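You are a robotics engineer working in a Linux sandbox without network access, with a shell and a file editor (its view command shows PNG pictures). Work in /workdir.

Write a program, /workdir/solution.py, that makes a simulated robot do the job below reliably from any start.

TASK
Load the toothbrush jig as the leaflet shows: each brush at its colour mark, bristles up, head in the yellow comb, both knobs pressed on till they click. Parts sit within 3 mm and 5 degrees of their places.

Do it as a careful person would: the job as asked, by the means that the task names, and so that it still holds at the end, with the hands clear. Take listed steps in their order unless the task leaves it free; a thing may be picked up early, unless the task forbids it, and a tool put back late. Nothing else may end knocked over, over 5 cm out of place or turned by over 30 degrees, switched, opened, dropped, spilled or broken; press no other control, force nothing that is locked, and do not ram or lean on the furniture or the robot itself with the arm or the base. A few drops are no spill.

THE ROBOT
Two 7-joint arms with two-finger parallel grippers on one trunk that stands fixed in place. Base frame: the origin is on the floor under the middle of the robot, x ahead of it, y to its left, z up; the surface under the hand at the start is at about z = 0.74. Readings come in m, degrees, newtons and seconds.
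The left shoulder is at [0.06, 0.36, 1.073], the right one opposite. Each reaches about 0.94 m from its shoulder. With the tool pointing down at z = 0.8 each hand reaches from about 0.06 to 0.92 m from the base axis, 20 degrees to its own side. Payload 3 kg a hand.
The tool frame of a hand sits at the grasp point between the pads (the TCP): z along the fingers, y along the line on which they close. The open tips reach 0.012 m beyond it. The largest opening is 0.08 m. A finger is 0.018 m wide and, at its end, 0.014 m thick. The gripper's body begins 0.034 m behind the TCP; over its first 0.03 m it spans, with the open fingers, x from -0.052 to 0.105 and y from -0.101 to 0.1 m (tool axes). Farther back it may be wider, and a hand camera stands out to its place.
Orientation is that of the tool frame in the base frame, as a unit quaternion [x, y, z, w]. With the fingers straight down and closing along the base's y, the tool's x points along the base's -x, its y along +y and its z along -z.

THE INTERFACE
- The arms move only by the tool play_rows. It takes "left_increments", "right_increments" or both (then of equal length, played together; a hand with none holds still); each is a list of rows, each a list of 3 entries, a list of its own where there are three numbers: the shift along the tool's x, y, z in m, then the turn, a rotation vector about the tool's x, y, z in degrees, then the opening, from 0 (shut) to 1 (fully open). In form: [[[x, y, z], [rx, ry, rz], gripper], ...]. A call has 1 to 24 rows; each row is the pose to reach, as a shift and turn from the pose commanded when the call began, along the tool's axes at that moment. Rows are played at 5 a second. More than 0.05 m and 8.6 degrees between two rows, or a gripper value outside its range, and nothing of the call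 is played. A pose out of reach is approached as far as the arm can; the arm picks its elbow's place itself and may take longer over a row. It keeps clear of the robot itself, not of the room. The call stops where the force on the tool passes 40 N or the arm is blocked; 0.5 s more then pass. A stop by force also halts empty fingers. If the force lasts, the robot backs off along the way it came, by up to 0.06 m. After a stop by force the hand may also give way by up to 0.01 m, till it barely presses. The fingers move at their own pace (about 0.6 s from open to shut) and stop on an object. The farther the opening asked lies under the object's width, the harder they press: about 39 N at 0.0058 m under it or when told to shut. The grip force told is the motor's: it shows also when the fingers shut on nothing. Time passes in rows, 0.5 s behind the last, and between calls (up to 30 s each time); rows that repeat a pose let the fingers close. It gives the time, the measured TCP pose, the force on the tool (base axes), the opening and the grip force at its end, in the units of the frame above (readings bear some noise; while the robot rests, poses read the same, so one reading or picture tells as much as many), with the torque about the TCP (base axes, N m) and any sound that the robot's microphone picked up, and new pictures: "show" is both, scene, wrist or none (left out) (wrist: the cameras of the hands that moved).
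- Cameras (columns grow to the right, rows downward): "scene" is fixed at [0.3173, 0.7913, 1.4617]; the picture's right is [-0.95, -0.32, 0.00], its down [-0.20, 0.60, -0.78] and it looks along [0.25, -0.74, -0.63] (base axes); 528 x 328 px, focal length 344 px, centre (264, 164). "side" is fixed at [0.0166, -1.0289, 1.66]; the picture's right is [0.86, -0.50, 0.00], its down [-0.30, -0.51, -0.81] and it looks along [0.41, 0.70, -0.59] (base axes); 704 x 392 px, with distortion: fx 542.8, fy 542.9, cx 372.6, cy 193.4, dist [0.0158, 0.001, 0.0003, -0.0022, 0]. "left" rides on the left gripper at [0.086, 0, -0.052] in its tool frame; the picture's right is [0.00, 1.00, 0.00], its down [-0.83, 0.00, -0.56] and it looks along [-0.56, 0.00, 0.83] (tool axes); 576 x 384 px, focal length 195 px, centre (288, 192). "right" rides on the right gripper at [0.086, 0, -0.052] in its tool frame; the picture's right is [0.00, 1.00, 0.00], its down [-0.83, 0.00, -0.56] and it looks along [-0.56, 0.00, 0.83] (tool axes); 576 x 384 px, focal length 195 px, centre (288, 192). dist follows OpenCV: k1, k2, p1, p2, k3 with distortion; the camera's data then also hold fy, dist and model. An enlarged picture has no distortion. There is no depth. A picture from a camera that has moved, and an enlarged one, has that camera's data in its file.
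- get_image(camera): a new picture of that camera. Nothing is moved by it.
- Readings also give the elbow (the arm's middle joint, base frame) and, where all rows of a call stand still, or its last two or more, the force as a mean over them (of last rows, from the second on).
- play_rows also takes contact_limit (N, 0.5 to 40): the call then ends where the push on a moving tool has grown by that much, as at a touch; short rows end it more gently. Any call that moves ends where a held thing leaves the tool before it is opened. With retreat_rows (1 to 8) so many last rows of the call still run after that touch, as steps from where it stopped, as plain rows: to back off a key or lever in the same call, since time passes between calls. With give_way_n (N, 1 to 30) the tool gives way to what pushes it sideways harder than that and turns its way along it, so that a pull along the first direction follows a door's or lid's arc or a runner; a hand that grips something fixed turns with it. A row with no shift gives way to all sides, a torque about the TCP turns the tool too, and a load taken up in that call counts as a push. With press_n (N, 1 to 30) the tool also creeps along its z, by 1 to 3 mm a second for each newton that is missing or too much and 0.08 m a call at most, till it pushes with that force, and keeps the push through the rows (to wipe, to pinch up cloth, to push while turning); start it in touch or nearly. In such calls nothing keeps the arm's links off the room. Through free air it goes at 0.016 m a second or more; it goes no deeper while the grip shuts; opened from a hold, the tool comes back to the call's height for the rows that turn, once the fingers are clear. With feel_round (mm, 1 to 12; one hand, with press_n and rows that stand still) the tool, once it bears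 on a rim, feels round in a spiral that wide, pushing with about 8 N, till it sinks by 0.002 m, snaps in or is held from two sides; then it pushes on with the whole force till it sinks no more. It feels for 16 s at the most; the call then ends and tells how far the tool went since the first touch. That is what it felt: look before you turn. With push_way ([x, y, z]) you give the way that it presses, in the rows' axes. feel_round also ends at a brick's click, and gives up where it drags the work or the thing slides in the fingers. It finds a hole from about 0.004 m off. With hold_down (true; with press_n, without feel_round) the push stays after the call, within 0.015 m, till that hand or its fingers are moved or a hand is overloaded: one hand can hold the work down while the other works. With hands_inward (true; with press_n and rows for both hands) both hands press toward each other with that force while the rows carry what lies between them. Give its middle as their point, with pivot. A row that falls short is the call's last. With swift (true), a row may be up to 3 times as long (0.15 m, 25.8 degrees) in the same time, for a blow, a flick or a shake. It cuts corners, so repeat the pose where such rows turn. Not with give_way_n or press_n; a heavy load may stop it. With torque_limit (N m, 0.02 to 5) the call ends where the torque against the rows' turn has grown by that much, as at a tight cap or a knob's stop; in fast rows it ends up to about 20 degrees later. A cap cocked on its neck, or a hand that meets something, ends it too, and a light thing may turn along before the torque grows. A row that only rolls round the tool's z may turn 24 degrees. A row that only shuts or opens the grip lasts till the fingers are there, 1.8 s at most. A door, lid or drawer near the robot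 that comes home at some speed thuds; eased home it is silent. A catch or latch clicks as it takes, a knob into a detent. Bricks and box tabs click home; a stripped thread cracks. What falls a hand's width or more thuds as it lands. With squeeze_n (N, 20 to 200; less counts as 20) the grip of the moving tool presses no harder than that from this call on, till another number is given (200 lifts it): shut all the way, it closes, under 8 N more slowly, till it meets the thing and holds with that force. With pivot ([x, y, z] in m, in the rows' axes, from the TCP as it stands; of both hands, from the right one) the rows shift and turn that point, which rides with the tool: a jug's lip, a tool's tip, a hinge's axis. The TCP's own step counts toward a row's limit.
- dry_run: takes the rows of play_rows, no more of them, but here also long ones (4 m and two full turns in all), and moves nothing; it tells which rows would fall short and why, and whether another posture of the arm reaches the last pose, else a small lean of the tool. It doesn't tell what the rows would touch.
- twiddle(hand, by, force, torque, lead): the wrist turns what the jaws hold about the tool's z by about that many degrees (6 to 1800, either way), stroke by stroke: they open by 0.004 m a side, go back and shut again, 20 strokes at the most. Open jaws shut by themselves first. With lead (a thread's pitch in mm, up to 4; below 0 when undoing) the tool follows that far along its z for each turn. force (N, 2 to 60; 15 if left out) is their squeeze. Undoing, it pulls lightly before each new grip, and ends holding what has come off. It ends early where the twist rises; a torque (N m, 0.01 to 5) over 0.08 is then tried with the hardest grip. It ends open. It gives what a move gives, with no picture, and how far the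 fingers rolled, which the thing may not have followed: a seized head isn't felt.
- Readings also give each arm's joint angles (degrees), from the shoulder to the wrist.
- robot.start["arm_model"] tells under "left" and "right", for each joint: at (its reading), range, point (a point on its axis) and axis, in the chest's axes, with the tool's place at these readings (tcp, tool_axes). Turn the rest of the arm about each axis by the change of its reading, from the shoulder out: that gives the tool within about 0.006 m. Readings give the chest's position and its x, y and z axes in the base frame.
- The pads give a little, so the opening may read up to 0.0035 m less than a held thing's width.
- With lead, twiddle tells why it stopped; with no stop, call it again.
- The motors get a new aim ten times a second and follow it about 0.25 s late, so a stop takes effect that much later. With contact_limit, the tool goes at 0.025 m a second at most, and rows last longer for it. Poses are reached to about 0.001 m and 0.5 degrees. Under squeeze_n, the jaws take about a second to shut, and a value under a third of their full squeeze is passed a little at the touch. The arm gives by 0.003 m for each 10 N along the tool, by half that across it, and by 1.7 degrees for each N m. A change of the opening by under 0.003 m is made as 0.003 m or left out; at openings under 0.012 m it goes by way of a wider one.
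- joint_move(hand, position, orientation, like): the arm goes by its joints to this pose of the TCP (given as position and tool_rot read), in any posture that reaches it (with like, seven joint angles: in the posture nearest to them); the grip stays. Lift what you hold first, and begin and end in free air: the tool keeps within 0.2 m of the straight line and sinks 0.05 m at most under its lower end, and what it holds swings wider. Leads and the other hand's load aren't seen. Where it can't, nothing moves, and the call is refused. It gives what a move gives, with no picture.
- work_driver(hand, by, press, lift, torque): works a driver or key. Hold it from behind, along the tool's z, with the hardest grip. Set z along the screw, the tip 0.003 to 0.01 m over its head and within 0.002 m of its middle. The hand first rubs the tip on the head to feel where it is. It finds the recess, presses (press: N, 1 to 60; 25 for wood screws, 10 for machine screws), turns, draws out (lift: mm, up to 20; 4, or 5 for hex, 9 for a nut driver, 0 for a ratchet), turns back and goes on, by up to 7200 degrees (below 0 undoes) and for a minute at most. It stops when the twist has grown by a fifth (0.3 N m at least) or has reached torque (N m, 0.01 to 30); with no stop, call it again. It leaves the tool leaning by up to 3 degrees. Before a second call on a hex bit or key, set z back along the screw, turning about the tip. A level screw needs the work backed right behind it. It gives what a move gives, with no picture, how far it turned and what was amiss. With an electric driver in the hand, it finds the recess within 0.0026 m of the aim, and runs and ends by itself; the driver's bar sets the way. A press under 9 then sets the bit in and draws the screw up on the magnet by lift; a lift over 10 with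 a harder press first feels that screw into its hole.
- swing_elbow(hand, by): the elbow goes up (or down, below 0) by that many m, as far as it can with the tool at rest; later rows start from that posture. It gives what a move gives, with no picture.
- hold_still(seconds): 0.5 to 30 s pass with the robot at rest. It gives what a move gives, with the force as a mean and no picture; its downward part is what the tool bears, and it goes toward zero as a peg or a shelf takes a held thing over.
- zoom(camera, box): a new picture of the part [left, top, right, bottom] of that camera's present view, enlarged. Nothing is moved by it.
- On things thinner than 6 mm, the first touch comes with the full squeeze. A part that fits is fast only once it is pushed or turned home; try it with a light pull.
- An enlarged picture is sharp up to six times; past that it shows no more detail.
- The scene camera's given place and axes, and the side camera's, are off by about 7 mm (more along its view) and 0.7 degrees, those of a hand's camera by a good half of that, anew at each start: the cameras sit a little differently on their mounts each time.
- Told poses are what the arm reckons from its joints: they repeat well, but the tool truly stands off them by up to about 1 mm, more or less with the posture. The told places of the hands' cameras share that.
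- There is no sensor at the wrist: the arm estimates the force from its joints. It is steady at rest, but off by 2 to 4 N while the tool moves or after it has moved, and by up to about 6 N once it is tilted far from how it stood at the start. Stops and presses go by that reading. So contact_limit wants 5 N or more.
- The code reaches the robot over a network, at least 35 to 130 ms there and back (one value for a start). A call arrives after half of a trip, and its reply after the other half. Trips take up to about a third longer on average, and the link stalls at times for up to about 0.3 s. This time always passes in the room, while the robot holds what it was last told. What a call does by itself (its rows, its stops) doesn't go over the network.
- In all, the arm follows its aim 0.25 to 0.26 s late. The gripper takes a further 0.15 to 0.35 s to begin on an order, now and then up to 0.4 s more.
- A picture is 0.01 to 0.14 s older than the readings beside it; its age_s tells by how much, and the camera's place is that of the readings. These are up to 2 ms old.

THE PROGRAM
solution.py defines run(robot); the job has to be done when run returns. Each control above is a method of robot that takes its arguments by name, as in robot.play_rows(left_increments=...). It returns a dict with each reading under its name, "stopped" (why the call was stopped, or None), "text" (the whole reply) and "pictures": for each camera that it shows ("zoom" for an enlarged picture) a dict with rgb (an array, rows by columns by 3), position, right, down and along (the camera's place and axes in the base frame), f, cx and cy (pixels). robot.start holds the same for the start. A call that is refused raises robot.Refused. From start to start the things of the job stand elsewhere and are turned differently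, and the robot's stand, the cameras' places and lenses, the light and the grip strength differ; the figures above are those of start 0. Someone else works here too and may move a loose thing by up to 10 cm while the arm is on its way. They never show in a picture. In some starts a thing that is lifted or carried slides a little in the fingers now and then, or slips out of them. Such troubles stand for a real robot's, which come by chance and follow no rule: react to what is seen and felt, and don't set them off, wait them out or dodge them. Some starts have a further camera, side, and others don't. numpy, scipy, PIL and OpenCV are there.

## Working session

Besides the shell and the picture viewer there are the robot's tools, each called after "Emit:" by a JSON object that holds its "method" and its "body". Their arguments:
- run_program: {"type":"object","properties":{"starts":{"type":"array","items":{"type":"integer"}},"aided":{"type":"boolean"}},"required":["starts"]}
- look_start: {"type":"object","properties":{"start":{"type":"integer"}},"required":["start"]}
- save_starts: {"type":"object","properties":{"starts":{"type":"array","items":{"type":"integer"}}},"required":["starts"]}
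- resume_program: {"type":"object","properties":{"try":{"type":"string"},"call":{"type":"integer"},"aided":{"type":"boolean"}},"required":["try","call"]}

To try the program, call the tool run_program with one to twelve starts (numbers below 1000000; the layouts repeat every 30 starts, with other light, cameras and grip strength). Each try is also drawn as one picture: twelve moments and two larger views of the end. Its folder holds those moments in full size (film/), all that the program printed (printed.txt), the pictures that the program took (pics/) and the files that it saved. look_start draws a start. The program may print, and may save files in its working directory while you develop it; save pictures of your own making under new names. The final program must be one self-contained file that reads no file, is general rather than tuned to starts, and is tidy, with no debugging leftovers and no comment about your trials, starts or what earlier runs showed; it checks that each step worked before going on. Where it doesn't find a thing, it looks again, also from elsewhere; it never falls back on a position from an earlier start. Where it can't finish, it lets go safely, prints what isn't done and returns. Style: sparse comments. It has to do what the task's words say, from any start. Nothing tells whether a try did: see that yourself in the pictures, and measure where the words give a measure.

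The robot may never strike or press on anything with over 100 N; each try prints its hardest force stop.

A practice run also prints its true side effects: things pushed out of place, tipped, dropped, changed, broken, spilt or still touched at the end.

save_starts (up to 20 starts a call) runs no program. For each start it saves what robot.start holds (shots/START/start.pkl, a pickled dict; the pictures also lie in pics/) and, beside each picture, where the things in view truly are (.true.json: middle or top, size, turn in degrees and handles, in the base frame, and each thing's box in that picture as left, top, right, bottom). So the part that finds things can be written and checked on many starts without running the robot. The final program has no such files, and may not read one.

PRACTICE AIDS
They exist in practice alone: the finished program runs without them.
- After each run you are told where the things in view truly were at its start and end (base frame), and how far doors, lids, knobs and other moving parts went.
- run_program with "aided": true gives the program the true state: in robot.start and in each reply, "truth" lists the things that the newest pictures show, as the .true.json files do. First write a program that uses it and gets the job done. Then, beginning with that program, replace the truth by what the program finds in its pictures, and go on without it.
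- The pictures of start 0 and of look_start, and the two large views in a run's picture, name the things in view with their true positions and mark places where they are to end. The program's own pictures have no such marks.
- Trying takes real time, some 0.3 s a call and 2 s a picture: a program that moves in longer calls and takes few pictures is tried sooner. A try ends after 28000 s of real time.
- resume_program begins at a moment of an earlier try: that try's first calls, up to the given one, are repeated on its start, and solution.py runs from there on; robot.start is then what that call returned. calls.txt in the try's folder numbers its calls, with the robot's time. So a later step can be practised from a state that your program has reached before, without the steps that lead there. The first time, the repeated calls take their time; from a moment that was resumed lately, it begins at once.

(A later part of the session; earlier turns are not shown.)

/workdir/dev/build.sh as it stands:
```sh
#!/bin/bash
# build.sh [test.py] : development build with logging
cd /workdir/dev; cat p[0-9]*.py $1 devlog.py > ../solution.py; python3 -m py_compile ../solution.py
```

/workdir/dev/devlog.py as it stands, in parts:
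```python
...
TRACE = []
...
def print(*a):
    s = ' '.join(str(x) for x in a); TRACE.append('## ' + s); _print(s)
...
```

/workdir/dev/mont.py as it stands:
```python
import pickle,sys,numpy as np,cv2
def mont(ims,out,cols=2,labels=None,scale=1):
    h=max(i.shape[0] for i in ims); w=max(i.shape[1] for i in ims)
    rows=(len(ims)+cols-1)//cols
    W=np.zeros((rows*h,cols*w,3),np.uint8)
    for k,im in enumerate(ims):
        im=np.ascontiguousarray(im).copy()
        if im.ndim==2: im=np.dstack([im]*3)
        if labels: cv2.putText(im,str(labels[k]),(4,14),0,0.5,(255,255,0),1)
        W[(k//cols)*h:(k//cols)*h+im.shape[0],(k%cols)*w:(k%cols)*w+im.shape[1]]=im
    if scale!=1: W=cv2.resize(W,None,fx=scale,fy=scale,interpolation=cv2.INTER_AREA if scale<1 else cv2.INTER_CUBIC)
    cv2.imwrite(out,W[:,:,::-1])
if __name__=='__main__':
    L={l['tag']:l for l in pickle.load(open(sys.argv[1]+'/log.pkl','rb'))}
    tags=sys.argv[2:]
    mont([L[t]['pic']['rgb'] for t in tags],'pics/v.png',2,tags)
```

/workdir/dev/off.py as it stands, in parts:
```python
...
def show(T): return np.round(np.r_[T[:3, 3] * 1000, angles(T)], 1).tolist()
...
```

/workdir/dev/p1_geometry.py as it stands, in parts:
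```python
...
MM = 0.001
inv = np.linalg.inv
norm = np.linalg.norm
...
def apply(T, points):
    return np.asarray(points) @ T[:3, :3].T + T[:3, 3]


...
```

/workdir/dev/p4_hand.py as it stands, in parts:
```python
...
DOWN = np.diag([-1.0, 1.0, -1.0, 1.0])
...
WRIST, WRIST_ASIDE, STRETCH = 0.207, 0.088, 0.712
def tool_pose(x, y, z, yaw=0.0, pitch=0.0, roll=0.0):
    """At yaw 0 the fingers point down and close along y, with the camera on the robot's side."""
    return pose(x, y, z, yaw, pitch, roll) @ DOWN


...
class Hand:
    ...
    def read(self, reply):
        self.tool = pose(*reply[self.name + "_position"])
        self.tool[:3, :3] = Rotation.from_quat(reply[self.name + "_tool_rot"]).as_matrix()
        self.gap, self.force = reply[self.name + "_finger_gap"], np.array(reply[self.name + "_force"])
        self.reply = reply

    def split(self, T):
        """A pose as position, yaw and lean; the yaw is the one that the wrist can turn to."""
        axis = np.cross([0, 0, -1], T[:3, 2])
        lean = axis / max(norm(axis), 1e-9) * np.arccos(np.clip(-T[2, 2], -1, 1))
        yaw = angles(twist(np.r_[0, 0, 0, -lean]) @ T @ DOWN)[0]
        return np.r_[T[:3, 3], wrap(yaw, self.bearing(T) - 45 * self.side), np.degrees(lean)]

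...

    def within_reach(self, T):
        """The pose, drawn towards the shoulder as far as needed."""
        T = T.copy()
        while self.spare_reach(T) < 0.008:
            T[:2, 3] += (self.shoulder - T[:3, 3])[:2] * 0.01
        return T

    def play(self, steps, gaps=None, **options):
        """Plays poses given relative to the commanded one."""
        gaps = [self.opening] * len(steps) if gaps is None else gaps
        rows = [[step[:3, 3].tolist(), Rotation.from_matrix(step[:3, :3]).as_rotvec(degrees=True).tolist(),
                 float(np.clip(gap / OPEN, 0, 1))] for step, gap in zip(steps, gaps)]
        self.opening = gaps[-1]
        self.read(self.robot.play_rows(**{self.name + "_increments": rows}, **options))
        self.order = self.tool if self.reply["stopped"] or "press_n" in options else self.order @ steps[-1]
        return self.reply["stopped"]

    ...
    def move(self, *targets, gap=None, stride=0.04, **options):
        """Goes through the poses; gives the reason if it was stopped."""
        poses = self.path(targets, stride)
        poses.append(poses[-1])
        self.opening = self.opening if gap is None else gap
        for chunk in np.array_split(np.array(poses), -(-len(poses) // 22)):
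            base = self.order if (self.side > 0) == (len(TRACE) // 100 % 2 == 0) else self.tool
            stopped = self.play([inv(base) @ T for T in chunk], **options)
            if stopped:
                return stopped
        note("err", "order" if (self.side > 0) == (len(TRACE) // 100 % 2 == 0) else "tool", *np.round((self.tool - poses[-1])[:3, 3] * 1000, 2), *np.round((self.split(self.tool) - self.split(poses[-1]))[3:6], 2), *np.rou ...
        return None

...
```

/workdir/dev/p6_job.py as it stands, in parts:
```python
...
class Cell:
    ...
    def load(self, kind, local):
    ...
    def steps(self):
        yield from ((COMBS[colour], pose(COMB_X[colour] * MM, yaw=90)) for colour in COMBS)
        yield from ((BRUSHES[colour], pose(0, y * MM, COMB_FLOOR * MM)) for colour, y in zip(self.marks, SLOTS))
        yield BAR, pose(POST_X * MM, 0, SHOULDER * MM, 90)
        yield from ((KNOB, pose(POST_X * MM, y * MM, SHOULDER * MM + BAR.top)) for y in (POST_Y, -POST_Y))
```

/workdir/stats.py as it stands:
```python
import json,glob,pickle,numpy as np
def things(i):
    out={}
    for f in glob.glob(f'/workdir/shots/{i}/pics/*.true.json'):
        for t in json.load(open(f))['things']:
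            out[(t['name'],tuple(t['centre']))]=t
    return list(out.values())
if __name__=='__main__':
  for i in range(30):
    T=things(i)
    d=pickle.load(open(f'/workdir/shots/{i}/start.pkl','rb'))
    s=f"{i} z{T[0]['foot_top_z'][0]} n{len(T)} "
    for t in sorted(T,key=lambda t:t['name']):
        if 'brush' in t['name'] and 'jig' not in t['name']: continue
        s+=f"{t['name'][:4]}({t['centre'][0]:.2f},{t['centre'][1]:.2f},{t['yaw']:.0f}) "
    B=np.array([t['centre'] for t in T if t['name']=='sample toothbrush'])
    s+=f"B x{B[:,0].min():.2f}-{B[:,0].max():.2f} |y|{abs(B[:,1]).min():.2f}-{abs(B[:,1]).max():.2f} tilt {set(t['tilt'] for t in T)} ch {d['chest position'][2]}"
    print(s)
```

```bash
cd /workdir/dev; cat p6_job.py t_a.py devlog.py
```

```text
# ---------------------------------------------------------------- the job

HOVER = 55 * MM
SHIFTS = (0, 1, 2, 5)


class Cell:
    """The two hands and what they know of the table."""

    def __init__(self, robot):
        self.robot = robot
        self.hands = [Hand(robot, "left"), Hand(robot, "right")]
        self.parts, self.jig, self.leaflet, self.marks = [], None, None, []

    @property
    def table(self):
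        return self.jig[2, 3] - PLATE

    def stock(self):
        brushes = [(kind, self.marks.count(colour)) for colour, kind in BRUSHES.items()]
        return [(COMBS["blue"], 1), (COMBS["yellow"], 1), (BAR, 1), *brushes, (KNOB, 2)]

    def things(self, *without):
        return [(part.T, part.kind.solid) for part in self.parts if part not in without]

    def room(self, *without):
        return Room(self.table, [(self.jig, JIG_SOLID), (self.leaflet @ LEAFLET_LEAN, LEAFLET)] + self.things(*without))

    def cover(self, *without):
        return Boxes([(self.jig, WALLS + POSTS)] + self.things(*without))

    def park(self, hand):
        goal = tool_pose(0.38, 0.5 * hand.side, hand.shoulder[2] - 0.07)
        if norm((hand.tool - goal)[:3, 3]) > 0.02:
            rise = hand.within_reach(raised(hand.tool, np.clip(goal[2, 3] - 0.1 - hand.tool[2, 3], 0, 0.1)))
            hand.move(rise, goal)

    def travel(self, hand, goal, gap=None):
        """Goes to a pose over whatever lies between, with the other hand out of the way."""
        self.park(self.hands[hand is self.hands[0]])
        room, load = self.room(hand.part), hand.part and (hand.part.boxes, inv(hand.hold))
        width = round(max(hand.gap, gap or 0), 3)
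        ends = min(8 * MM, *(room.spare(T, width, load) - 0.5 * MM for T in (hand.tool, goal)))
        for height in self.table + np.array((0, 70, 85, 100, 120, 150, 200)) * MM:
            way = [raised(T, max(0.0, height - T[2, 3])) for T in (hand.tool, goal)]
            if all(room.spare(T, width, load) > ends for T in hand.path(way, 0.012)[len(hand.path(way[:1], 0.012)):]):
                break
        self.carry(hand, *way, goal, gap=gap)

    def find_jig(self):
        hand = self.hands[0]
        self.park(self.hands[1])
        z = hand.shoulder[2] - 0.073
        for x, y in ((0.58, 0.08), (0.62, -0.05), (0.6, 0.25), (0.45, 0.05)):
            hand.move(tool_pose(x, y, z), gap=OPEN)
            view = hand.look()
            jig = spot_jig([view], 0.74 + PLATE)
            if jig is not None:
                self.jig, agreement = fit([("light", PLATE_RIM), ("not light", SOCKETS)], jig, [view], FLAT, None, (8, 4, 2))
                self.marks = read_marks([view], self.jig)
                note("jig", show(self.jig), agreement, self.marks)
                if agreement > 0.4:
                    return view
        raise Trouble("the jig was not found")

    def study(self, hand):
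        """Calibrates a hand's camera on the jig; gives views of that hand's side of the table."""
        s, (x, y, z), close = hand.side, self.jig[:3, 3], []
        for T, ends in ((tool_pose(x - 0.01, y + 0.05 * s, z + 0.15), (1, -1)),
                        (tool_pose(x - 0.05, y + 0.05 * s, z + 0.13, 60 * s), (s,)),
                        (tool_pose(x - 0.08, y + 0.10 * s, z + 0.12, 0, -25), (s,)),
                        (tool_pose(x - 0.05, y + 0.14 * s, z + 0.14, -45 * s, 20), (s,)),
                        (tool_pose(x + 0.05, y + 0.13 * s, z + 0.14, -90 * s), (s, -s))):
            hand.move(hand.within_reach(T), gap=OPEN)
            close += [hand.look(apply(self.jig, block((-125, 70), (60 * e, 185 * e), (0,)))) for e in ends]
        views = [hand.look()]
        hand.jig, agreement = calibrate(hand, close, self.jig, jig_outline(self.marks))
        note(hand.name, show(hand.jig), agreement, show(hand.mount))
        if agreement < 0.7:
            raise Trouble(f"the {hand.name} camera could not be calibrated")
        hand.doubt = 1.5 * MM
        for T in (tool_pose(x + 0.06, y + 0.28 * s, z + 0.25), tool_pose(x - 0.26, y + 0.25 * s, z + 0.25)):
            hand.move(hand.within_reach(T))
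            views.append(hand.look())
        return views

    def survey(self):
        views = [self.find_jig()]
        views += self.study(self.hands[0])
        self.park(self.hands[0])
        views += self.study(self.hands[1])
        self.jig = self.hands[0].jig.copy()
        self.jig[:3, 3] = np.mean([hand.jig[:3, 3] for hand in self.hands], 0)
        self.leaflet = spot_leaflet(views, self.jig)
        top = TopView(views, (0.63, self.jig[1, 3]), (0.4, 0.68), self.cover())
        for kind, count in self.stock():
            found = detect(top, kind, count, self.table, [(self.jig, JIG_SOLID)] + self.things())
            self.parts += [Part(kind, T) for T in found]

    def sight(self, hand, part):
        """Measures a loose part from close by."""
        view = hand.look(apply(part.T, part.kind.corners))
        part.T[2, 3] = hand.jig[2, 3] - PLATE
        T, agreement = fit(part.kind.outline, part.T, [view], ROUND if part.kind is KNOB else FLAT, self.cover(part),
                           (10, 5, 2.5, 1.2))
        note("sight", part.kind.name, round(agreement, 2), show(T), show(inv(part.T) @ T))
        if agreement < 0.55:
            raise Trouble(f"the {part.kind.name} is not where it was")
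        part.T = T

    def gauge(self, hand):
        """Measures how the part sits in the hand; gives the view."""
        kind, T = hand.part.kind, hand.tool @ inv(hand.hold)
        view = hand.look()
        S, agreement = fit(kind.outline, T, [view], (0, 1, 2) if kind is KNOB else UPRIGHT, None, (7, 3, 1.5, 1))
        note("gauge", kind.name, round(agreement, 2), show(inv(T) @ S))
        hand.hold = inv(S) @ hand.tool
        view.own.append((S, kind.solid))
        return view

    def pick(self, hand, part, grasp):
        self.travel(hand, raised(part.T @ grasp.approach, HOVER), grasp.gap + 0.02)
        self.sight(hand, part)
        goal = part.T @ grasp.approach
        hand.move(raised(goal, part.kind.top + 4 * MM), gap=grasp.gap)
        if hand.move(goal, contact_limit=7) and hand.tool[2, 3] > goal[2, 3] + 2.5 * MM:
            raise Trouble(f"the fingers met something beside the {part.kind.name}")
        hand.play([pose()], [0.0])
        if abs(hand.gap - part.kind.width) > 5 * MM:
            raise Trouble(f"the {part.kind.name} was not gripped")
        hand.part, hand.hold = part, grasp.hold.copy()
        self.carry(hand, raised(hand.tool, 0.04), stride=0.015)

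    def carry(self, hand, *goals, **options):
        stopped = hand.move(*goals, **options)
        if hand.part and hand.gap < 4 * MM:
            raise Trouble(f"the {hand.part.kind.name} slipped out of the fingers")
        if stopped and "contact_limit" not in options:
            raise Trouble(f"the {hand.name} hand was stopped on its way")

    def lower(self, hand, T, height):
        """Lowers the held part from this height until it touches; gives how far it stays above T."""
        self.carry(hand, raised(T @ hand.hold, height), stride=0.015)
        self.carry(hand, raised(T @ hand.hold, -1.5 * MM), contact_limit=5)
        return self.height(hand, T)

    def height(self, hand, T):
        off = inv(T) @ hand.tool @ inv(hand.hold)
        note("off", show(off))
        return off[2, 3]

    def release(self, hand, T, slack=5 * MM):
        hand.part.T, hand.part = T, None
        hand.play([pose()], [hand.gap + 2 * slack])
        hand.move(raised(hand.tool, 0.025), stride=0.012)
        hand.move(raised(hand.tool, HOVER - 0.025), gap=0.045)

    def put_down(self, hand, T):
        self.travel(hand, raised(T @ hand.hold, 0.04))
        self.gauge(hand)
        self.lower(hand, T, 8 * MM)
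        self.release(hand, T)

    def drag(self, hand, part, tool, shift):
        local = inv(part.T) @ tool
        self.travel(hand, raised(tool, HOVER), 0.04)
        self.sight(hand, part)
        tool = part.T @ local
        self.carry(hand, raised(tool, 8 * MM), gap=0.0)
        hand.move(raised(tool, -4 * MM), contact_limit=5)
        down, way = hand.tool[:3, :3].T @ [0, 0, -1], hand.tool[:3, :3].T @ shift
        steps = int(norm(shift) / (6 * MM)) + 1
        hand.play([pose(*way * k / steps) for k in range(1, steps + 1)], press_n=5, push_way=down.tolist())
        hand.move(raised(hand.tool, HOVER), gap=0.05)
        part.T = pose(*shift * 0.9) @ part.T
        self.seek(part)

    def look_over(self, x, y):
        hand = self.hands[int(y < self.jig[1, 3] / 2)]
        views = []
        for ahead in sorted((-0.13, 0.05), key=lambda d: abs(x + d - hand.tool[0, 3])):
            self.travel(hand, hand.within_reach(tool_pose(np.clip(x + ahead, 0.3, 0.8 + ahead), y, self.table + 0.22)), OPEN)
            views.append(hand.look())
        return views

    def seek(self, part):
        """Looks for a part round the place where it was expected."""
        views = self.look_over(*part.T[:2, 3])
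        top = TopView(views, part.T[:2, 3], (part.kind.half + 0.16,) * 2, self.cover(part))
        found = detect(top, part.kind, 1, self.table, [(self.jig, JIG_SOLID)] + self.things(part))
        if not found:
            raise Lost(f"the {part.kind.name} was not found")
        part.T = found[0]

    def aim(self, hand, local, height, offset=None):
        """Measures the jig and the held part from this posture; gives the part's seat."""
        views = []
        if offset is not None:
            self.travel(hand, pose(*offset) @ raised(hand.jig @ local @ hand.hold, height))
            views.append(self.gauge(hand))
        self.travel(hand, raised(hand.jig @ local @ hand.hold, height))
        views.append(self.gauge(hand))
        combs = [part for part in self.parts if part.kind in COMBS.values() and hand.part.kind in BRUSHES.values()]
        outline = jig_outline(self.marks) + [(shade, [apply(comb.seat, piece) for piece in pieces])
                                             for comb in combs for shade, pieces in comb.kind.outline[:1]]
        jig, agreement = fit(outline, hand.jig, views, FLAT if offset is None else SHIFTS, self.cover(hand.part, *combs),
                             (2.5, 1.2))
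        note("aim", round(agreement, 2), show(inv(hand.jig) @ jig))
        return jig @ local

    def wiggle(self, hand, seat, size):
        """Feels for the seat along a small rectangle, with a light push."""
        axes = hand.tool[:3, :3].T @ seat[:3, :3]
        loop = [(1, -1.5), (1, -0.5), (1, 0.5), (1, 1.5), (-1, 1.5), (-1, 0.5), (-1, -0.5), (-1, -1.5)]
        rows = [pose(*axes @ (x * size, y * size, 0)) for x, y in loop * 2] + [pose()] * 3
        hand.play(rows, press_n=4, push_way=(-axes[:, 2]).tolist())
        return self.height(hand, seat)

    def seat_comb(self, hand, local):
        back = (hand.jig @ local @ hand.hold)[:3, 0]
        seat = self.aim(hand, local, 16 * MM, back * 0.09 + hand.jig[:3, :3] @ (-0.8 * local[0, 3], 0, 0.052))
        high = self.lower(hand, seat, 11 * MM)
        for size in (1.3, 1.8, 2.5):
            if high > 1.8 * MM:
                high = self.wiggle(hand, seat, size * MM)
        self.release(hand, seat)

    def seat_brush(self, hand, local):
        seat = self.aim(hand, local, 22 * MM)
        self.lower(hand, seat, 13 * MM)
        self.release(hand, seat, 1.8 * MM)

    def seat_bar(self, hand, local):
        seat = self.aim(hand, local, 36 * MM, (hand.jig @ local @ hand.hold)[:3, 0] * 0.02 + (0, 0, 0.025))
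        high = self.lower(hand, seat, 29 * MM)
        if high > 2 * MM:
            high = self.wiggle(hand, seat, 1.5 * MM)
        self.release(hand, seat, 3 * MM)

    def seat_knob(self, hand, local):
        seat = self.aim(hand, local, 24 * MM, (0, 0, 0.04))
        high = self.lower(hand, seat, 17 * MM)
        down = (hand.tool[:3, :3].T @ [0, 0, -1]).tolist()
        if high > 11 * MM:
            hand.play([pose()] * 5, press_n=10, feel_round=4, push_way=down)
            self.height(hand, seat)
        for force in (10, 20, 28):
            hand.play([pose()] * 8, press_n=force, push_way=down)
            self.height(hand, seat)
        self.release(hand, seat)

    def check(self, hand, part):
        view = hand.look(apply(part.T, part.kind.corners))
        S, agreement = fit(part.kind.outline, part.T, [view], (0, 1, 2) if part.kind is KNOB else UPRIGHT, None, (5, 2.5, 1.2))
        note("check", part.kind.name, round(agreement, 2), show(inv(part.T) @ S))

    def advance(self, part, seat):
        """Seats the part, or brings it to where it can be taken."""
        kind = part.kind
        brushes = [other for other in self.parts if other.seated and other.kind in BRUSHES.values()]
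        room, seat_room = self.room(part), self.room(part, *brushes)
        plan = plan_direct(self.hands, room, seat_room, part, seat)
        if plan:
            _, hand, grasp, target = plan
            note("direct", kind.name, hand.name, grasp.along, grasp.pitch, grasp.roll, grasp.gap)
            self.pick(hand, part, grasp)
            part.seat = inv(self.jig) @ target
            (self.seat_knob if kind is KNOB else self.seat_bar if kind is BAR else
             self.seat_comb if kind in COMBS.values() else self.seat_brush)(hand, part.seat)
            self.check(hand, part)
            part.seated = True
            return
        plan = plan_relay(self.hands, room, seat_room, part, seat)
        if plan:
            _, hand, grasp, stop = plan
            note("relay", kind.name, hand.name, grasp.along, grasp.pitch, grasp.roll, grasp.gap, show(stop))
            self.pick(hand, part, grasp)
            self.put_down(hand, stop)
            return
        plan = plan_drag(self.hands, room, part)
        if not plan:
            raise Lost(f"the {kind.name} cannot be reached")
        hand, tool, shift = plan
        note("drag", kind.name, hand.name, show(tool), shift)
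        self.drag(hand, part, tool, shift)

    def load(self, kind, local):
        seat = self.jig @ local
        TAG[0] = kind.name
        for _ in range(8):
            loose = [part for part in self.parts if part.kind is kind and not part.seated]
            if not loose:
                raise Lost(f"no {kind.name} was found")
            part = min(loose, key=lambda part: (-part.T[1, 3] if kind is not KNOB else norm((part.T - seat)[:3, 3])))
            try:
                self.advance(part, seat)
            except Trouble as trouble:
                print(trouble)
                for hand in self.hands:
                    if hand.part:
                        hand.part.T, hand.part = hand.tool @ inv(hand.hold), None
                        hand.look()
                    if hand.tool[2, 3] < self.table + 0.06:
                        hand.play([pose()], [hand.gap + 0.01])
                        hand.move(raised(hand.tool, HOVER))
                self.seek(part)
            if part.seated:
                return
        raise Lost(f"the {kind.name} could not be seated")

    def steps(self):
        yield from ((COMBS[colour], pose(COMB_X[colour] * MM, yaw=90)) for colour in COMBS)
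        yield from ((BRUSHES[colour], pose(0, y * MM, COMB_FLOOR * MM)) for colour, y in zip(self.marks, SLOTS))
        yield BAR, pose(POST_X * MM, 0, SHOULDER * MM, 90)
        yield from ((KNOB, pose(POST_X * MM, y * MM, SHOULDER * MM + BAR.top)) for y in (POST_Y, -POST_Y))


def run(robot):
    c = Cell(robot); c.survey(); EXTRA.update({h.name: (h.jig, h.mount) for h in c.hands})
    try:
        for kind, local in c.steps():
            c.load(kind, local)
    except Lost as t:
        print('LOST', t)
        return
    for h in c.hands: c.park(h)


# ---- development only
import pickle, time
VIEWS = []
_view_init = View.__init__
def _logged(self, picture, hand):
    _view_init(self, picture, hand)
    ok, jpg = cv2.imencode('.png', picture['rgb'])
    VIEWS.append(dict(arm=hand.name, tool=self.tool, gap=self.gap, mount=hand.mount.copy(), camera=hand.camera, gains=hand.gains, t=hand.reply.get('time_s'),
                      pic={k: v for k, v in picture.items() if k != 'rgb'}, png=jpg, tag=TAG[0]))
    self.index = len(VIEWS) - 1; self.t = hand.reply.get('time_s')
TAG = ['']
View.__init__ = _logged
_read = Hand.read
TRACE = []
def _read2(self, reply):
    _read(self, reply)
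    extra = [l for l in reply['text'].split('\n') if not l.startswith(('time_s', 'left_', 'right_', 'chest', 'left joints', 'right joints'))]
    if not reply.get('pictures') or not TRACE: TRACE.append(f"{reply['time_s']:.1f} {self.name[0]} {np.round(self.tool[:3,3]*1000,1).tolist()} {np.round(self.split(self.tool)[3:6],1).tolist()} gap {self.gap*1000:.1f} grip {reply[self.name+'_grip_force']} F {self.force.tolist()} M {reply[self.name+'_moment']} q {[round(q) for q in reply[self.name+'_joint angles']]} v{len(VIEWS)} {' | '.join(extra)}")
Hand.read = _read2
_print = print
def print(*a):
    s = ' '.join(str(x) for x in a); TRACE.append('## ' + s); _print(s)
def note(*a):
    TRACE.append('#  ' + ' '.join(str(np.round(x, 4).tolist()) if isinstance(x, (np.ndarray, np.floating)) else str(x) for x in a))
def show(T):
    return np.round(np.r_[T[:3, 3] * 1000, angles(T)], 2).tolist()
EXTRA = {}
_run = run
def run(robot):
    t0 = time.time()
    try:
        _run(robot)
    finally:
        _print('real', round(time.time() - t0), 'cpu', round(time.process_time()))
        pickle.dump((VIEWS, EXTRA), open('views.pkl', 'wb'))
        open('trace.txt', 'w').write('\n'.join(TRACE))
FITS = []
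_fit = fit
def fit(outline, T, views, freedom=FLAT, obstacles=None, reaches=(5, 2.5, 1.2)):
    S, a = _fit(outline, T, views, freedom, obstacles, reaches)
    kind = [k.name for k in [*BRUSHES.values(), *COMBS.values(), BAR, KNOB] if k.outline is outline]
    FITS.append(dict(kind=kind[0] if kind else 'jig', T=T.copy(), S=S.copy(), a=a, views=[v.index for v in views], freedom=freedom, outline=None if kind else outline, own=[list(v.own) for v in views], t=views[-1].t,
                     obstacles=None if obstacles is None else vars(obstacles), reaches=reaches))
    return S, a
EXTRA['fits'] = FITS
```

```bash
cd /workdir/dev; cat sm.sh tr.sh; ls ../runs; grep -n "out of reach\|limit" ../runs/014_start2/trace.txt | head -20; awk '{print}' ../runs/014_start2/trace.txt | grep -E "^[0-9]" | grep " r " | awk -F' q ' '{split($1,a," gap "); split($2,b,"]"); print a[1], b[1]}' | awk 'NR%4==0' | cut -c1-130 | head -80
```

```text
#!/bin/bash
# sm.sh run [filter] : notes, one line per action
grep '^#' /workdir/runs/$1/trace.txt | grep -v '^#  err' | sed -n '/^#  \(direct\|relay\|drag\)/,$p' | sed 's/, /,/g; s/-0\.0\b/0/g; s/^#  //' | awk '{ if ($1=="direct"||$1=="relay"||$1=="drag") printf "\n"; printf "%s | ", $0 }' | sed -E 's/ brush//g; s/sight [a-z]* *[a-z]* ([0-9.]*) \[[^]]*\]/S \1/g; s/(gauge|check) [a-z]+( comb| bar)? /\1 /g; s/(\.[0-9])[0-9]([],])/\1\2/g; s/(\.[0-9][0-9])[0-9]+/\1/g; s/,0(\.0)?\]/]/g' | grep -E "${2:-.}"; echo
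#!/bin/bash
# tr.sh run from to : trace without joints
awk -v a=$2 -v b=$3 '{ if ($1+0>0) t=$1+0; if (t>=a && t<=b) print }' /workdir/runs/$1/trace.txt | sed -E 's/ q \[[^]]*\]//; s/, /,/g' | cut -c1-${4:-230}
003_start1
004_start0
005_start0
006_start0
007_start0
008_start0
009_start0
010_start0
010_start1
010_start2
011_start0
012_start0
013_start1
013_start2
014_start2
284:282.8 r [668.3, 16.0, 809.1] [5.8, -0.3, -0.2] gap 11.3 grip 21.6 F [0.2, 0.1, -1.1] M [0.07, -0.2, 0.11] q [164, -96, -91, 80, -96, 88, 58] v47 right hand out of reach, approached as far as the arm can: row 13 (row 13: joint 1 at its end (1 is at the shoulder); short by 0.021 m and 5.0 degrees)
288:283.9 r [669.6, 15.4, 809.4] [5.4, -0.1, -0.1] gap 11.3 grip 22.0 F [0.5, 0.3, -1.1] M [-0.02, -0.01, 0.21] q [164, -96, -91, 80, -96, 88, 58] v48 right hand out of reach, approached as far as the arm can: row 1 (row 1: joint 1 at its end (1 is at the shoulder); short by 0.013 m and 3.0 degrees)
290:284.7 r [669.1, 15.9, 807.2] [4.9, -0.1, -0.1] gap 11.3 grip 21.8 F [1.9, -0.9, -0.8] M [0.1, -0.1, 0.08] q [164, -99, -88, 80, -99, 90, 58] v48 right hand out of reach, approached as far as the arm can: row 1 (row 1: joint 1, 2 at its end (1 is at the shoulder); short by 0.037 m and 5.0 degrees)
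38.9 r [602.4, -52.6, 870.8] [0.2, 0.1, -25.0] [41, 25, -13, 124, -34, 12, 62
52.4 r [421.8, -203.7, 1001.3] [0.2, 0.3, 0.1] [14, -22, 9, 152, 5, 49, 19
80.8 r [438.8, -20.8, 755.6] [75.8, 0.2, -0.1] [28, 31, 11, 133, -18, 18, -21
88.0 r [635.4, 49.7, 776.6] [90.3, 0.1, 0.2] [23, 52, 15, 86, -17, 44, -46
96.4 r [635.7, 50.5, 791.2] [90.0, 0.6, -0.3] [22, 50, 16, 87, -17, 44, -45
106.9 r [825.4, -103.6, 788.9] [-83.7, 16.4, -3.4] [19, 68, -6, 54, 26, 52, 86
115.0 r [470.7, -78.0, 798.8] [-60.1, 14.0, 7.7] [27, 23, 6, 135, 34, 25, 62
120.3 r [470.4, -78.1, 784.2] [-60.2, 14.0, 7.9] [27, 25, 7, 134, 35, 24, 60
181.9 r [469.2, -341.6, 776.1] [85.5, 8.1, -0.5] [32, 21, -23, 148, 56, 19, -129
190.4 r [671.4, 152.8, 801.6] [0.3, 0.0, -7.7] [61, 72, -38, 56, 36, 57, 28
195.8 r [670.9, 152.9, 810.1] [0.1, -0.1, -7.3] [61, 70, -37, 56, 36, 58, 29
275.2 r [578.5, -241.1, 776.5] [83.3, 0.1, -0.2] [130, -56, -120, 123, -72, 49, -26
282.8 r [668.3, 16.0, 809.1] [5.8, -0.3, -0.2] [164, -96, -91, 80, -96, 88, 58
287.5 r [669.1, 15.9, 832.2] [4.9, -0.1, -0.1] [164, -93, -91, 80, -93, 88, 59
```

```bash
cd /workdir; python3 -c "
import pickle,glob
p=sorted(glob.glob('shots/*/start.pkl'))
print(len(p))
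s=pickle.load(open(p[0],'rb'))
import pprint
for k in ('left','right'):
    for kk,v in s['arm_model'][k].items(): print(k,kk,v)
print([k for k in s])
"; cat dev/off.py dev/tp.py
```

```text
30
left at [18.85, -4.49, 4.64, 126.36, 0.43, 58.11, 23.3]
left range [[-164.0, 164.0], [-99.0, 99.0], [-164.0, 164.0], [6.0, 174.0], [-164.0, 164.0], [-33.0, 179.0], [-209.0, 119.0]]
left point [[0.06, 0.36, 0.0], [0.06, 0.36, 0.0], [0.0366, 0.368, 0.315], [0.112, 0.3352, 0.3215], [0.4514, 0.1887, 0.1887], [0.4514, 0.1887, 0.1887], [0.5323, 0.1539, 0.0817]]
left axis [[0.0, 0.0, -1.0], [0.3231, 0.9464, 0.0], [0.074, -0.0253, -0.9969], [0.3984, 0.9172, 0.0063], [-0.7802, 0.3352, 0.5282], [0.3948, 0.9188, 0.0], [-0.0002, 0.0001, 1.0]]
left slides [False, False, False, False, False, False, False]
left tcp [0.5323, 0.1539, -0.0183]
left tool_axes [[-1.0, -0.0009, -0.0002], [-0.0009, 1.0, -0.0001], [0.0002, -0.0001, -1.0]]
right at [3.0, -26.37, 4.75, 149.88, 2.51, 56.41, 5.83]
right range [[-164.0, 164.0], [-99.0, 99.0], [-164.0, 164.0], [6.0, 174.0], [-164.0, 164.0], [-33.0, 179.0], [-209.0, 119.0]]
right point [[0.06, -0.36, 0.0], [0.06, -0.36, 0.0], [-0.0802, -0.3673, 0.2831], [-0.0069, -0.3567, 0.3196], [0.3563, -0.3157, 0.176], [0.3563, -0.3157, 0.176], [0.4439, -0.3068, 0.069]]
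right axis [[0.0, 0.0, 1.0], [-0.0523, 0.9986, 0.0], [-0.4435, -0.0232, 0.896], [-0.1262, 0.9913, -0.0368], [0.8289, 0.085, -0.553], [-0.1022, 0.9948, -0.0002], [0.0003, -0.0002, -1.0]]
right slides [False, False, False, False, False, False, False]
right tcp [0.4439, -0.3068, -0.031]
right tool_axes [[-1.0, -0.0007, -0.0003], [-0.0007, 1.0, -0.0002], [0.0003, -0.0002, -1.0]]
['stopped', 'text', 'time_s', 'left_position', 'left_tool_rot', 'left_force', 'left_moment', 'left_finger_gap', 'left_grip_force', 'left_joint angles', 'left_elbow', 'right_position', 'right_tool_rot', 'right_force', 'right_moment', 'right_finger_gap', 'right_grip_force', 'right_joint angles', 'right_elbow', 'chest position', 'chest axes', 'pictures', 'arm_model']
"""offline helpers"""
import sys,glob,pickle,types,time,json
sys.path.insert(0,'/workdir/dev'); sys.path.insert(0,'/workdir')
from mont import mont
src=''.join(open(f).read() for f in sorted(glob.glob('/workdir/dev/p[0-9]*.py')))
exec(compile(src,'/tmp/all.py','exec'),globals()); open('/tmp/all.py','w').write(src)
np.set_printoptions(precision=3,suppress=True,linewidth=170)
NOTES=[]
def note(*a): NOTES.append(' '.join(str(x) for x in a))
def show(T): return np.round(np.r_[T[:3, 3] * 1000, angles(T)], 1).tolist()
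def fake(mount=None,gains=None):
    return types.SimpleNamespace(mount=np.eye(4) if mount is None else mount,gains=np.ones(3,np.float32) if gains is None else gains,doubt=0.004,tool=np.eye(4),gap=0.08)
def mkview(l,hand):
    T=np.eye(4); T[:3,:3]=Rotation.from_quat(l['q']).as_matrix(); T[:3,3]=l['p']
    hand.tool=T; hand.gap=l['gap']; v=View(l['pic'],hand); v.tag=l.get('tag'); return v
def draw(view,outline,T,obstacles=None,reach=0.0012,k=1,im=None):
    if im is None: im=cv2.resize(view.rgb,None,fx=k,fy=k,interpolation=cv2.INTER_CUBIC)
    e=view.edges(T,outline,reach,obstacles); px=view.project(apply(T,e.points))[0]; ok=e.agreeing(T)
    for p,o in zip(px,ok): cv2.circle(im,tuple(np.round(((p+0.5)*k-0.5)*8).astype(int)),6,(0,255,0) if o else (255,0,255),-1,shift=3)
    return im
def loadviews(run):
    L,EX=pickle.load(open(run+'/views.pkl','rb')); out=[]
    for l in L:
        h=fake(l['mount'],l['gains']); h.tool=l['tool']; h.gap=l['gap']; h.name=l['arm']; h.camera=l.get('camera',inv(l['tool'])@camera_pose(l['pic'])); h.doubt=0.0015
        if l['arm'] in EX: h.mount=EX[l['arm']][1]
        v=View(dict(l['pic'],rgb=cv2.imdecode(l['png'],1)),h); v.tag=l['tag']; v.t=l['t']; out.append(v)
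    return out,EX
from stats import things
def truthkind(t):
    return {'handle comb':COMBS['blue'],'neck comb':COMBS['yellow'],'keeper bar':BAR,'push knob':KNOB}.get(t['name'])
STOCK=[(COMBS['blue'],1),(COMBS['yellow'],1),(BAR,1),(KNOB,2),(BRUSHES['green'],2),(BRUSHES['pink'],2),(BRUSHES['orange'],2),(BRUSHES['white'],4)]

KINDS={k.name:k for k in [*BRUSHES.values(), *COMBS.values(), BAR, KNOB]}
def unbox(d):
    if d is None: return None
    b=Boxes.__new__(Boxes); b.__dict__.update(d); return b
def fitlist(EX,kind=None):
    return [(i,f) for i,f in enumerate(EX['fits']) if kind is None or kind in f['kind']]
def fitargs(V,f):
    vs=[V[i] for i in f['views']]
    for v,o in zip(vs,f.get('own',[])): v.own=o
    return (KINDS[f['kind']].outline if f['kind'] in KINDS else f.get('outline')),vs,unbox(f['obstacles'])
from off import *
import stats
class FR: pass
def setup(i):
    r=FR(); r.start=pickle.load(open(f'/workdir/shots/{i}/start.pkl','rb'))
    hands=[Hand(r,'left'),Hand(r,'right')]
    T=things(i); jy=[-0.05,0.15,0.05]
    v=[View(r.start['pictures'][h.name],h) for h in hands]
    return hands,T
JY=pickle.load(open('jy.pkl','rb')) if glob.glob('jy.pkl') else None
if JY is None:
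    JY=[]
    for i in range(30):
        hands,T=setup(i); r=hands[0].robot
        J=spot_jig([View(r.start['pictures'][h.name],h) for h in hands],0.75)
        JY.append(round((J[1,3]+0.05)*10)/10-0.05)
    pickle.dump(JY,open('jy.pkl','wb')); print(JY)
for i in map(int,sys.argv[1:]) if sys.argv[1:] else range(30):
    hands,T=setup(i); J=pose(0.6835,JY[i],0.75); Lf=pose(0.916,JY[i],0.74); t0=time.time()
    parts=[Part(truthkind(t) or BRUSHES['green'],pose(*t['centre'][:2],0.74,t['yaw'])) for t in T]
    def room(part,skip=False): return Room(0.74,[(J,JIG_SOLID),(Lf@LEAFLET_LEAN,LEAFLET)]+[(p.T,p.kind.solid) for p in parts if p is not part and not(skip and p.seated and p.kind in BRUSHES.values())])
    steps=[(COMBS[c],J@pose(COMB_X[c]*MM,0,0,90)) for c in COMBS]+[(BRUSHES['green'],J@pose(0,y*MM,0.016)) for y in SLOTS]+[(BAR,J@pose(POST_X*MM,0,0.029,90))]+[(KNOB,J@pose(POST_X*MM,s*POST_Y*MM,0.039)) for s in (1,-1)]
    out=f'{i} jy{JY[i]:.2f} '
    for k,(kind,seat) in enumerate(steps):
        c=[p for p in parts if p.kind is kind and not p.seated]
        if not c: out+='MISSING '; continue
        p=max(c,key=lambda p:p.T[1,3])
        pl=plan_direct(hands,room(p),room(p,True),p,seat); tag='d'
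        if pl is None: pl=plan_relay(hands,room(p),room(p,True),p,seat); tag='R'
        nm=kind.name[0] if kind not in BRUSHES.values() else f't{k-2}'
        if pl is None: out+=f'{nm}:NONE{p.T[:2,3]},{angles(p.T)[0]:.0f} '
        elif tag=='R' or pl[0]>1.3: g=pl[2]; out+=f"{nm}:{tag}{pl[1].name[0]}({g.along},p{g.pitch},r{g.roll},z{g.approach[2,3]*1000:.0f}){pl[0]:.1f} "
        p.T=seat; p.seated=True
    print(out,f'{time.time()-t0:.0f}s',flush=True)
```

```bash
cd /workdir/dev; for s in r l; do grep -E "^[0-9.]+ $s " ../runs/014_start2/trace.txt | sed -E 's/ gap .* q / /; s/ v[0-9]+.*//; s/, /,/g' | awk '{k=$4 $5; if (k!=p) print; p=k}' | awk -v s=$s '(s=="r" && $1>170) || (s=="l" && NR%3==0)' | head -48; done
```

```text
180.7 r [468.5,-343.2,809.1] [85.9,8.1,-0.3] [34,14,-27,151,44,21,-120]
181.9 r [469.2,-341.6,776.1] [85.5,8.1,-0.5] [32,21,-23,148,56,19,-129]
183.6 r [468.9,-341.2,754.3] [85.5,8.1,-0.5] [28,25,-18,146,62,18,-135]
186.4 r [467.9,-340.8,793.5] [85.5,8.0,-0.6] [33,17,-25,150,50,20,-124]
190.4 r [671.4,152.8,801.6] [0.3,0.0,-7.7] [61,72,-38,56,36,57,28]
191.7 r [670.3,152.5,792.6] [0.3,0.0,-7.7] [61,72,-38,56,36,56,28]
193.1 r [670.8,151.8,785.0] [0.1,-0.1,-7.3] [60,73,-37,55,36,56,29]
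195.8 r [670.9,152.9,810.1] [0.1,-0.1,-7.3] [61,70,-37,56,36,58,29]
197.3 r [670.9,153.2,840.6] [0.1,-0.1,-7.3] [62,67,-38,58,34,59,29]
202.9 r [380.4,-500.7,1001.6] [0.2,0.1,-0.1] [36,-55,-58,156,-48,69,14]
273.5 r [579.2,-241.9,808.1] [84.8,-0.1,0.2] [127,-54,-116,125,-68,51,-29]
275.2 r [578.5,-241.1,776.5] [83.3,0.1,-0.2] [130,-56,-120,123,-72,49,-26]
276.9 r [578.9,-240.8,753.1] [83.2,0.0,0.2] [132,-58,-123,122,-74,48,-25]
278.1 r [578.9,-240.8,753.1] [82.7,0.0,0.2] [132,-58,-123,122,-74,48,-24]
279.6 r [578.6,-240.5,792.6] [82.7,0.0,0.2] [129,-55,-118,124,-70,50,-26]
282.8 r [668.3,16.0,809.1] [5.8,-0.3,-0.2] [164,-96,-91,80,-96,88,58]
283.9 r [669.6,15.4,809.4] [5.4,-0.1,-0.1] [164,-96,-91,80,-96,88,58]
284.7 r [669.1,15.9,807.2] [4.9,-0.1,-0.1] [164,-99,-88,80,-99,90,58]
286.1 r [669.1,15.9,807.3] [4.9,-0.1,-0.1] [164,-99,-89,80,-99,90,58]
287.5 r [669.1,15.9,832.2] [4.9,-0.1,-0.1] [164,-93,-91,80,-93,88,59]
288.5 r [669.1,15.6,862.4] [4.9,-0.1,-0.1] [164,-87,-94,80,-86,87,59]
291.7 r [774.0,-283.1,807.6] [65.1,0.2,0.4] [140,-86,-103,78,-82,79,-28]
6.8 l [672.6,97.3,899.2] [0.0,0.0,0.1] [14,32,10,100,-7,49,28]
16.4 l [632.2,187.1,890.2] [-45.3,14.3,14.1] [9,32,12,100,-16,69,-17]
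26.6 l [421.9,297.4,999.7] [-0.0,-0.1,-0.2] [1,-27,9,157,6,50,6]
131.8 l [419.4,11.4,784.6] [-60.1,-0.1,0.1] [28,26,13,136,-16,20,-4]
139.5 l [692.9,140.4,833.5] [-89.8,-0.2,-0.5] [3,40,18,99,-17,43,-61]
144.2 l [731.7,49.6,768.4] [-89.8,0.4,-0.1] [14,59,16,74,-18,50,-56]
153.6 l [731.7,49.8,817.4] [-89.8,0.3,0.0] [13,54,17,76,-17,53,-56]
160.4 l [424.3,331.0,753.1] [-65.3,-0.2,-0.4] [-3,20,2,158,-21,1,-46]
166.1 l [669.4,181.6,800.4] [0.2,-0.1,0.1] [15,38,1,107,-1,35,17]
172.0 l [666.9,180.3,802.8] [-0.2,-0.3,0.9] [15,37,2,107,-1,36,17]
206.5 l [659.3,378.2,808.4] [-85.1,-0.2,-0.0] [3,32,-4,116,5,32,-90]
212.8 l [658.2,376.6,791.9] [-86.4,0.2,0.0] [2,34,-4,116,4,30,-90]
219.5 l [676.3,122.7,778.2] [-179.4,-0.0,0.5] [7,45,15,99,-17,38,-148]
227.1 l [554.3,412.1,808.1] [-115.4,-0.0,-0.2] [-9,20,2,138,-2,22,-120]
231.8 l [553.6,411.4,753.0] [-114.9,-0.1,-0.2] [-8,29,2,135,-3,15,-119]
237.5 l [675.3,93.4,791.9] [-180.0,-0.2,0.9] [8,46,17,96,-18,42,-146]
242.8 l [675.7,93.5,834.0] [-179.9,-0.2,0.8] [6,41,19,98,-17,45,-146]
249.3 l [823.0,369.6,752.6] [-101.8,-0.1,0.2] [-2,65,3,62,-3,52,-101]
255.3 l [675.3,64.4,800.8] [-179.7,-0.1,-0.1] [9,46,19,94,-20,43,-142]
261.1 l [676.3,64.8,803.5] [-179.7,-0.2,0.5] [10,46,18,94,-18,44,-144]
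269.9 l [379.2,500.1,1002.5] [0.2,-0.0,0.1] [-25,-30,1,160,1,51,-24]
```

```bash
cd /workdir/dev; python3 - <<'E'
import re
s=open('p4_hand.py').read()
s=s.replace('''            base = self.order if (self.side > 0) == (len(TRACE) // 100 % 2 == 0) else self.tool
            stopped = self.play([inv(base) @ T for T in chunk], **options)''','''            stopped = self.play([inv(self.order) @ T for T in chunk], **options)''')
s=re.sub(r'        note\("err".*\n','',s)
open('p4_hand.py','w').write(s)
E
cat > t1.py <<'E'


def run(robot):
    h = Hand(robot, "right")
    def st(tag):
        r = h.reply
        w = apply(h.tool, (0, 0, -WRIST)) - h.shoulder
        e = np.array(r["right_elbow"]) - h.shoulder
        print(tag, r["time_s"], show(h.tool @ DOWN), np.round(r["right_joint angles"]).tolist(), np.round(e, 3).tolist(), [l for l in r["text"].split("\n") if not l.startswith(("time", "left_", "right_", "chest"))])
    def swing(by):
        h.read(robot.swing_elbow(hand="right", by=by)); st(f"swing {by}")
    h.move(tool_pose(0.469, -0.341, 0.85, 85, 8)); st("a")
    h.move(tool_pose(0.671, 0.152, 0.87, 0, -8)); st("b")
    swing(0.3)
    h.move(tool_pose(0.671, 0.152, 0.88, 0, -8)); st("b")
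    swing(-0.05)
    h.move(tool_pose(0.671, 0.152, 0.87, 0, -8)); st("b")
    swing(0.1)
    h.move(tool_pose(0.469, -0.341, 0.85, 85, 8)); st("a")
    swing(0.3)
    h.move(tool_pose(0.671, 0.152, 0.87, 0, -8)); st("b")
    q = Rotation.from_matrix(h.tool[:3, :3]).as_quat().tolist()
    h.read(robot.joint_move(hand="right", position=h.tool[:3, 3].tolist(), orientation=q, like=[40, 50, 0, 70, 0, 50, 40])); st("jm")
    h.order = h.tool
    for p in ((0.5, -0.62, 0.95), (0.45, -0.7, 0.93), (0.42, -0.2, 0.95), (0.42, -0.36, 0.86), (0.6, -0.36, 0.98), (0.35, -0.36, 0.84)):
        h.move(tool_pose(*p)); st("p")
    swing(0.3)
E
./build.sh t1.py
```

```text
(no output)
```

Emit:
{"method": "run_program", "body": {"starts": [2]}}

```text
start 2: the program crashed; ended at 16 s after 8 calls; force stops 0; side effects: none; picture: runs/015_start2/film.png
truly, at the start (base frame, m): handle comb middle [0.439, -0.021, 0.753], turned 76.0 degrees; neck comb middle [0.817, -0.002, 0.753], turned 96.0 degrees; sample toothbrush middle [0.43, 0.319, 0.749], turned -65.0 degrees; sample toothbrush middle [0.47, -0.334, 0.749], turned 85.0 degrees; sample toothbrush middle [0.659, 0.385, 0.749], turned 94.0 degrees; sample toothbrush middle [0.579, -0.234, 0.749], turned 83.0 degrees; sample toothbrush middle [0.825, 0.378, 0.749], turned 78.0 degrees; sample toothbrush middle [0.769, -0.289, 0.749], turned -116.0 degrees; sample toothbrush middle [0.557, 0.419, 0.749], turned 65.0 degrees; sample toothbrush middle [0.915, -0.27, 0.749], turned -114.0 degrees; sample toothbrush middle [0.674, -0.252, 0.749], turned -77.0 degrees; sample toothbrush middle [0.749, 0.42, 0.749], turned -103.0 degrees; keeper bar middle [0.869, 0.026, 0.745], turned -90.0 degrees; push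 knob middle [0.49, 0.165, 0.749], turned -42.0 degrees; push knob middle [0.532, -0.154, 0.749], turned 138.0 degrees
truly, at the end (base frame, m): handle comb middle [0.439, -0.021, 0.753], turned 76.0 degrees; neck comb middle [0.817, -0.002, 0.753], turned 96.0 degrees; sample toothbrush middle [0.43, 0.319, 0.749], turned -65.0 degrees; sample toothbrush middle [0.47, -0.334, 0.749], turned 85.0 degrees; sample toothbrush middle [0.659, 0.385, 0.749], turned 94.0 degrees; sample toothbrush middle [0.579, -0.234, 0.749], turned 83.0 degrees; sample toothbrush middle [0.825, 0.378, 0.749], turned 78.0 degrees; sample toothbrush middle [0.769, -0.289, 0.749], turned -116.0 degrees; sample toothbrush middle [0.557, 0.419, 0.749], turned 65.0 degrees; sample toothbrush middle [0.915, -0.27, 0.749], turned -114.0 degrees; sample toothbrush middle [0.674, -0.252, 0.749], turned -77.0 degrees; sample toothbrush middle [0.749, 0.42, 0.749], turned -103.0 degrees; keeper bar middle [0.869, 0.026, 0.745], turned -90.0 degrees; push knob middle [0.49, 0.165, 0.749], turned -42.0 degrees; push knob middle [0.532, -0.154, 0.749], turned 138.0 degrees; toothbrush jig leaflet middle [1.022, 0.062, 0.873], turned -91.0 degrees
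a 3.4 [469.0, -341.3, 849.7, 84.89, 8.12, 0.12] [10.0, 4.0, -7.0, 153.0, -18.0, 25.0, -65.0] [0.105, 0.009, 0.309] ["right joints allow a turn about the tool's z of: [180.0, -140.0]"]
b 9.4 [659.9, 125.0, 868.7, 4.54, -7.31, -0.98] [10.0, 63.0, 49.0, 69.0, -54.0, 64.0, 58.0] [0.291, 0.115, 0.093] ['right hand out of reach, approached as far as the arm can: row 14 (row 14: the arm would meet the other arm; short by 0.029 m and 5.0 degrees)', "right joints allow a turn about the tool's z of: [0.0, -270.0]"]
swing 0.3 10.3 [659.7, 125.0, 868.8, 4.65, -7.31, -0.87] [10.0, 63.0, 49.0, 69.0, -54.0, 64.0, 58.0] [0.291, 0.114, 0.094] ['right hand out of reach, approached as far as the arm can: row 1']
b 11.8 [659.5, 125.7, 878.5, 4.65, -7.31, -0.87] [4.0, 71.0, 64.0, 68.0, -68.0, 72.0, 61.0] [0.304, 0.097, 0.07] ["right joints allow a turn about the tool's z of: [20.0, -270.0]"]
swing -0.05 13.1 [659.6, 125.4, 878.5, 4.65, -7.31, -0.87] [0.0, 85.0, 84.0, 67.0, -90.0, 84.0, 63.0] [0.315, 0.083, 0.02] []
b 14.1 [659.5, 125.1, 869.3, 4.54, -7.31, -0.98] [0.0, 85.0, 83.0, 67.0, -90.0, 83.0, 63.0] [0.315, 0.083, 0.017] ["right joints allow a turn about the tool's z of: [50.0, -270.0]"]
swing 0.1 15.6 [659.8, 125.1, 869.0, 4.65, -7.31, -0.87] [8.0, 65.0, 52.0, 69.0, -58.0, 66.0, 59.0] [0.295, 0.11, 0.087] ['right hand out of reach, approached as far as the arm can: row 1']
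real 6 cpu 0
Traceback (most recent call last):
  File "solution.py", line 1219, in run
    _run(robot)
    ~~~~^^^^^^^
  File "solution.py", line 1177, in run
    h.move(tool_pose(0.469, -0.341, 0.85, 85, 8)); st("a")
    ~~~~~~^^^^^^^^^^^^^^^^^^^^^^^^^^^^^^^^^^^^^^^
  File "solution.py", line 658, in move
    stopped = self.play([inv(self.order) @ T for T in chunk], **options)
  File "solution.py", line 640, in play
    self.read(self.robot.play_rows(**{self.name + "_increments": rows}, **options))
              ~~~~~~~~~~~~~~~~~~~~^^^^^^^^^^^^^^^^^^^^^^^^^^^^^^^^^^^^^^^^^^^^^^^^
Refused: row 1 steps farther than a row can; nothing moved
```

```bash
cd /workdir/dev; python3 - <<'E'
s=open('p4_hand.py').read()
s=s.replace('''        self.order = self.tool if self.reply["stopped"] or "press_n" in options else self.order @ steps[-1]
''','''        self.order = self.order @ steps[-1]
        if self.reply["stopped"] or "press_n" in options or not self.is_at(self.order):
            self.order = self.tool
''')
s=s.replace('''    def within_reach(self, T):''','''    def is_at(self, T):
        off = inv(T) @ self.tool
        return norm(off[:3, 3]) < 1.8 * MM and Rotation.from_matrix(off[:3, :3]).magnitude() < np.radians(1.3)

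    def within_reach(self, T):''')
open('p4_hand.py','w').write(s)
s=open('t1.py').read()
s=s.replace('''    h = Hand(robot, "right")
''','''    h = Hand(robot, "right")
    Hand(robot, "left").move(tool_pose(0.45, 0.65, 0.95))
''').replace('''"chest"))]''','''"chest", "right joints"))]''')
open('t1.py','w').write(s)
E
./build.sh t1.py
```

```text
(no output)
```

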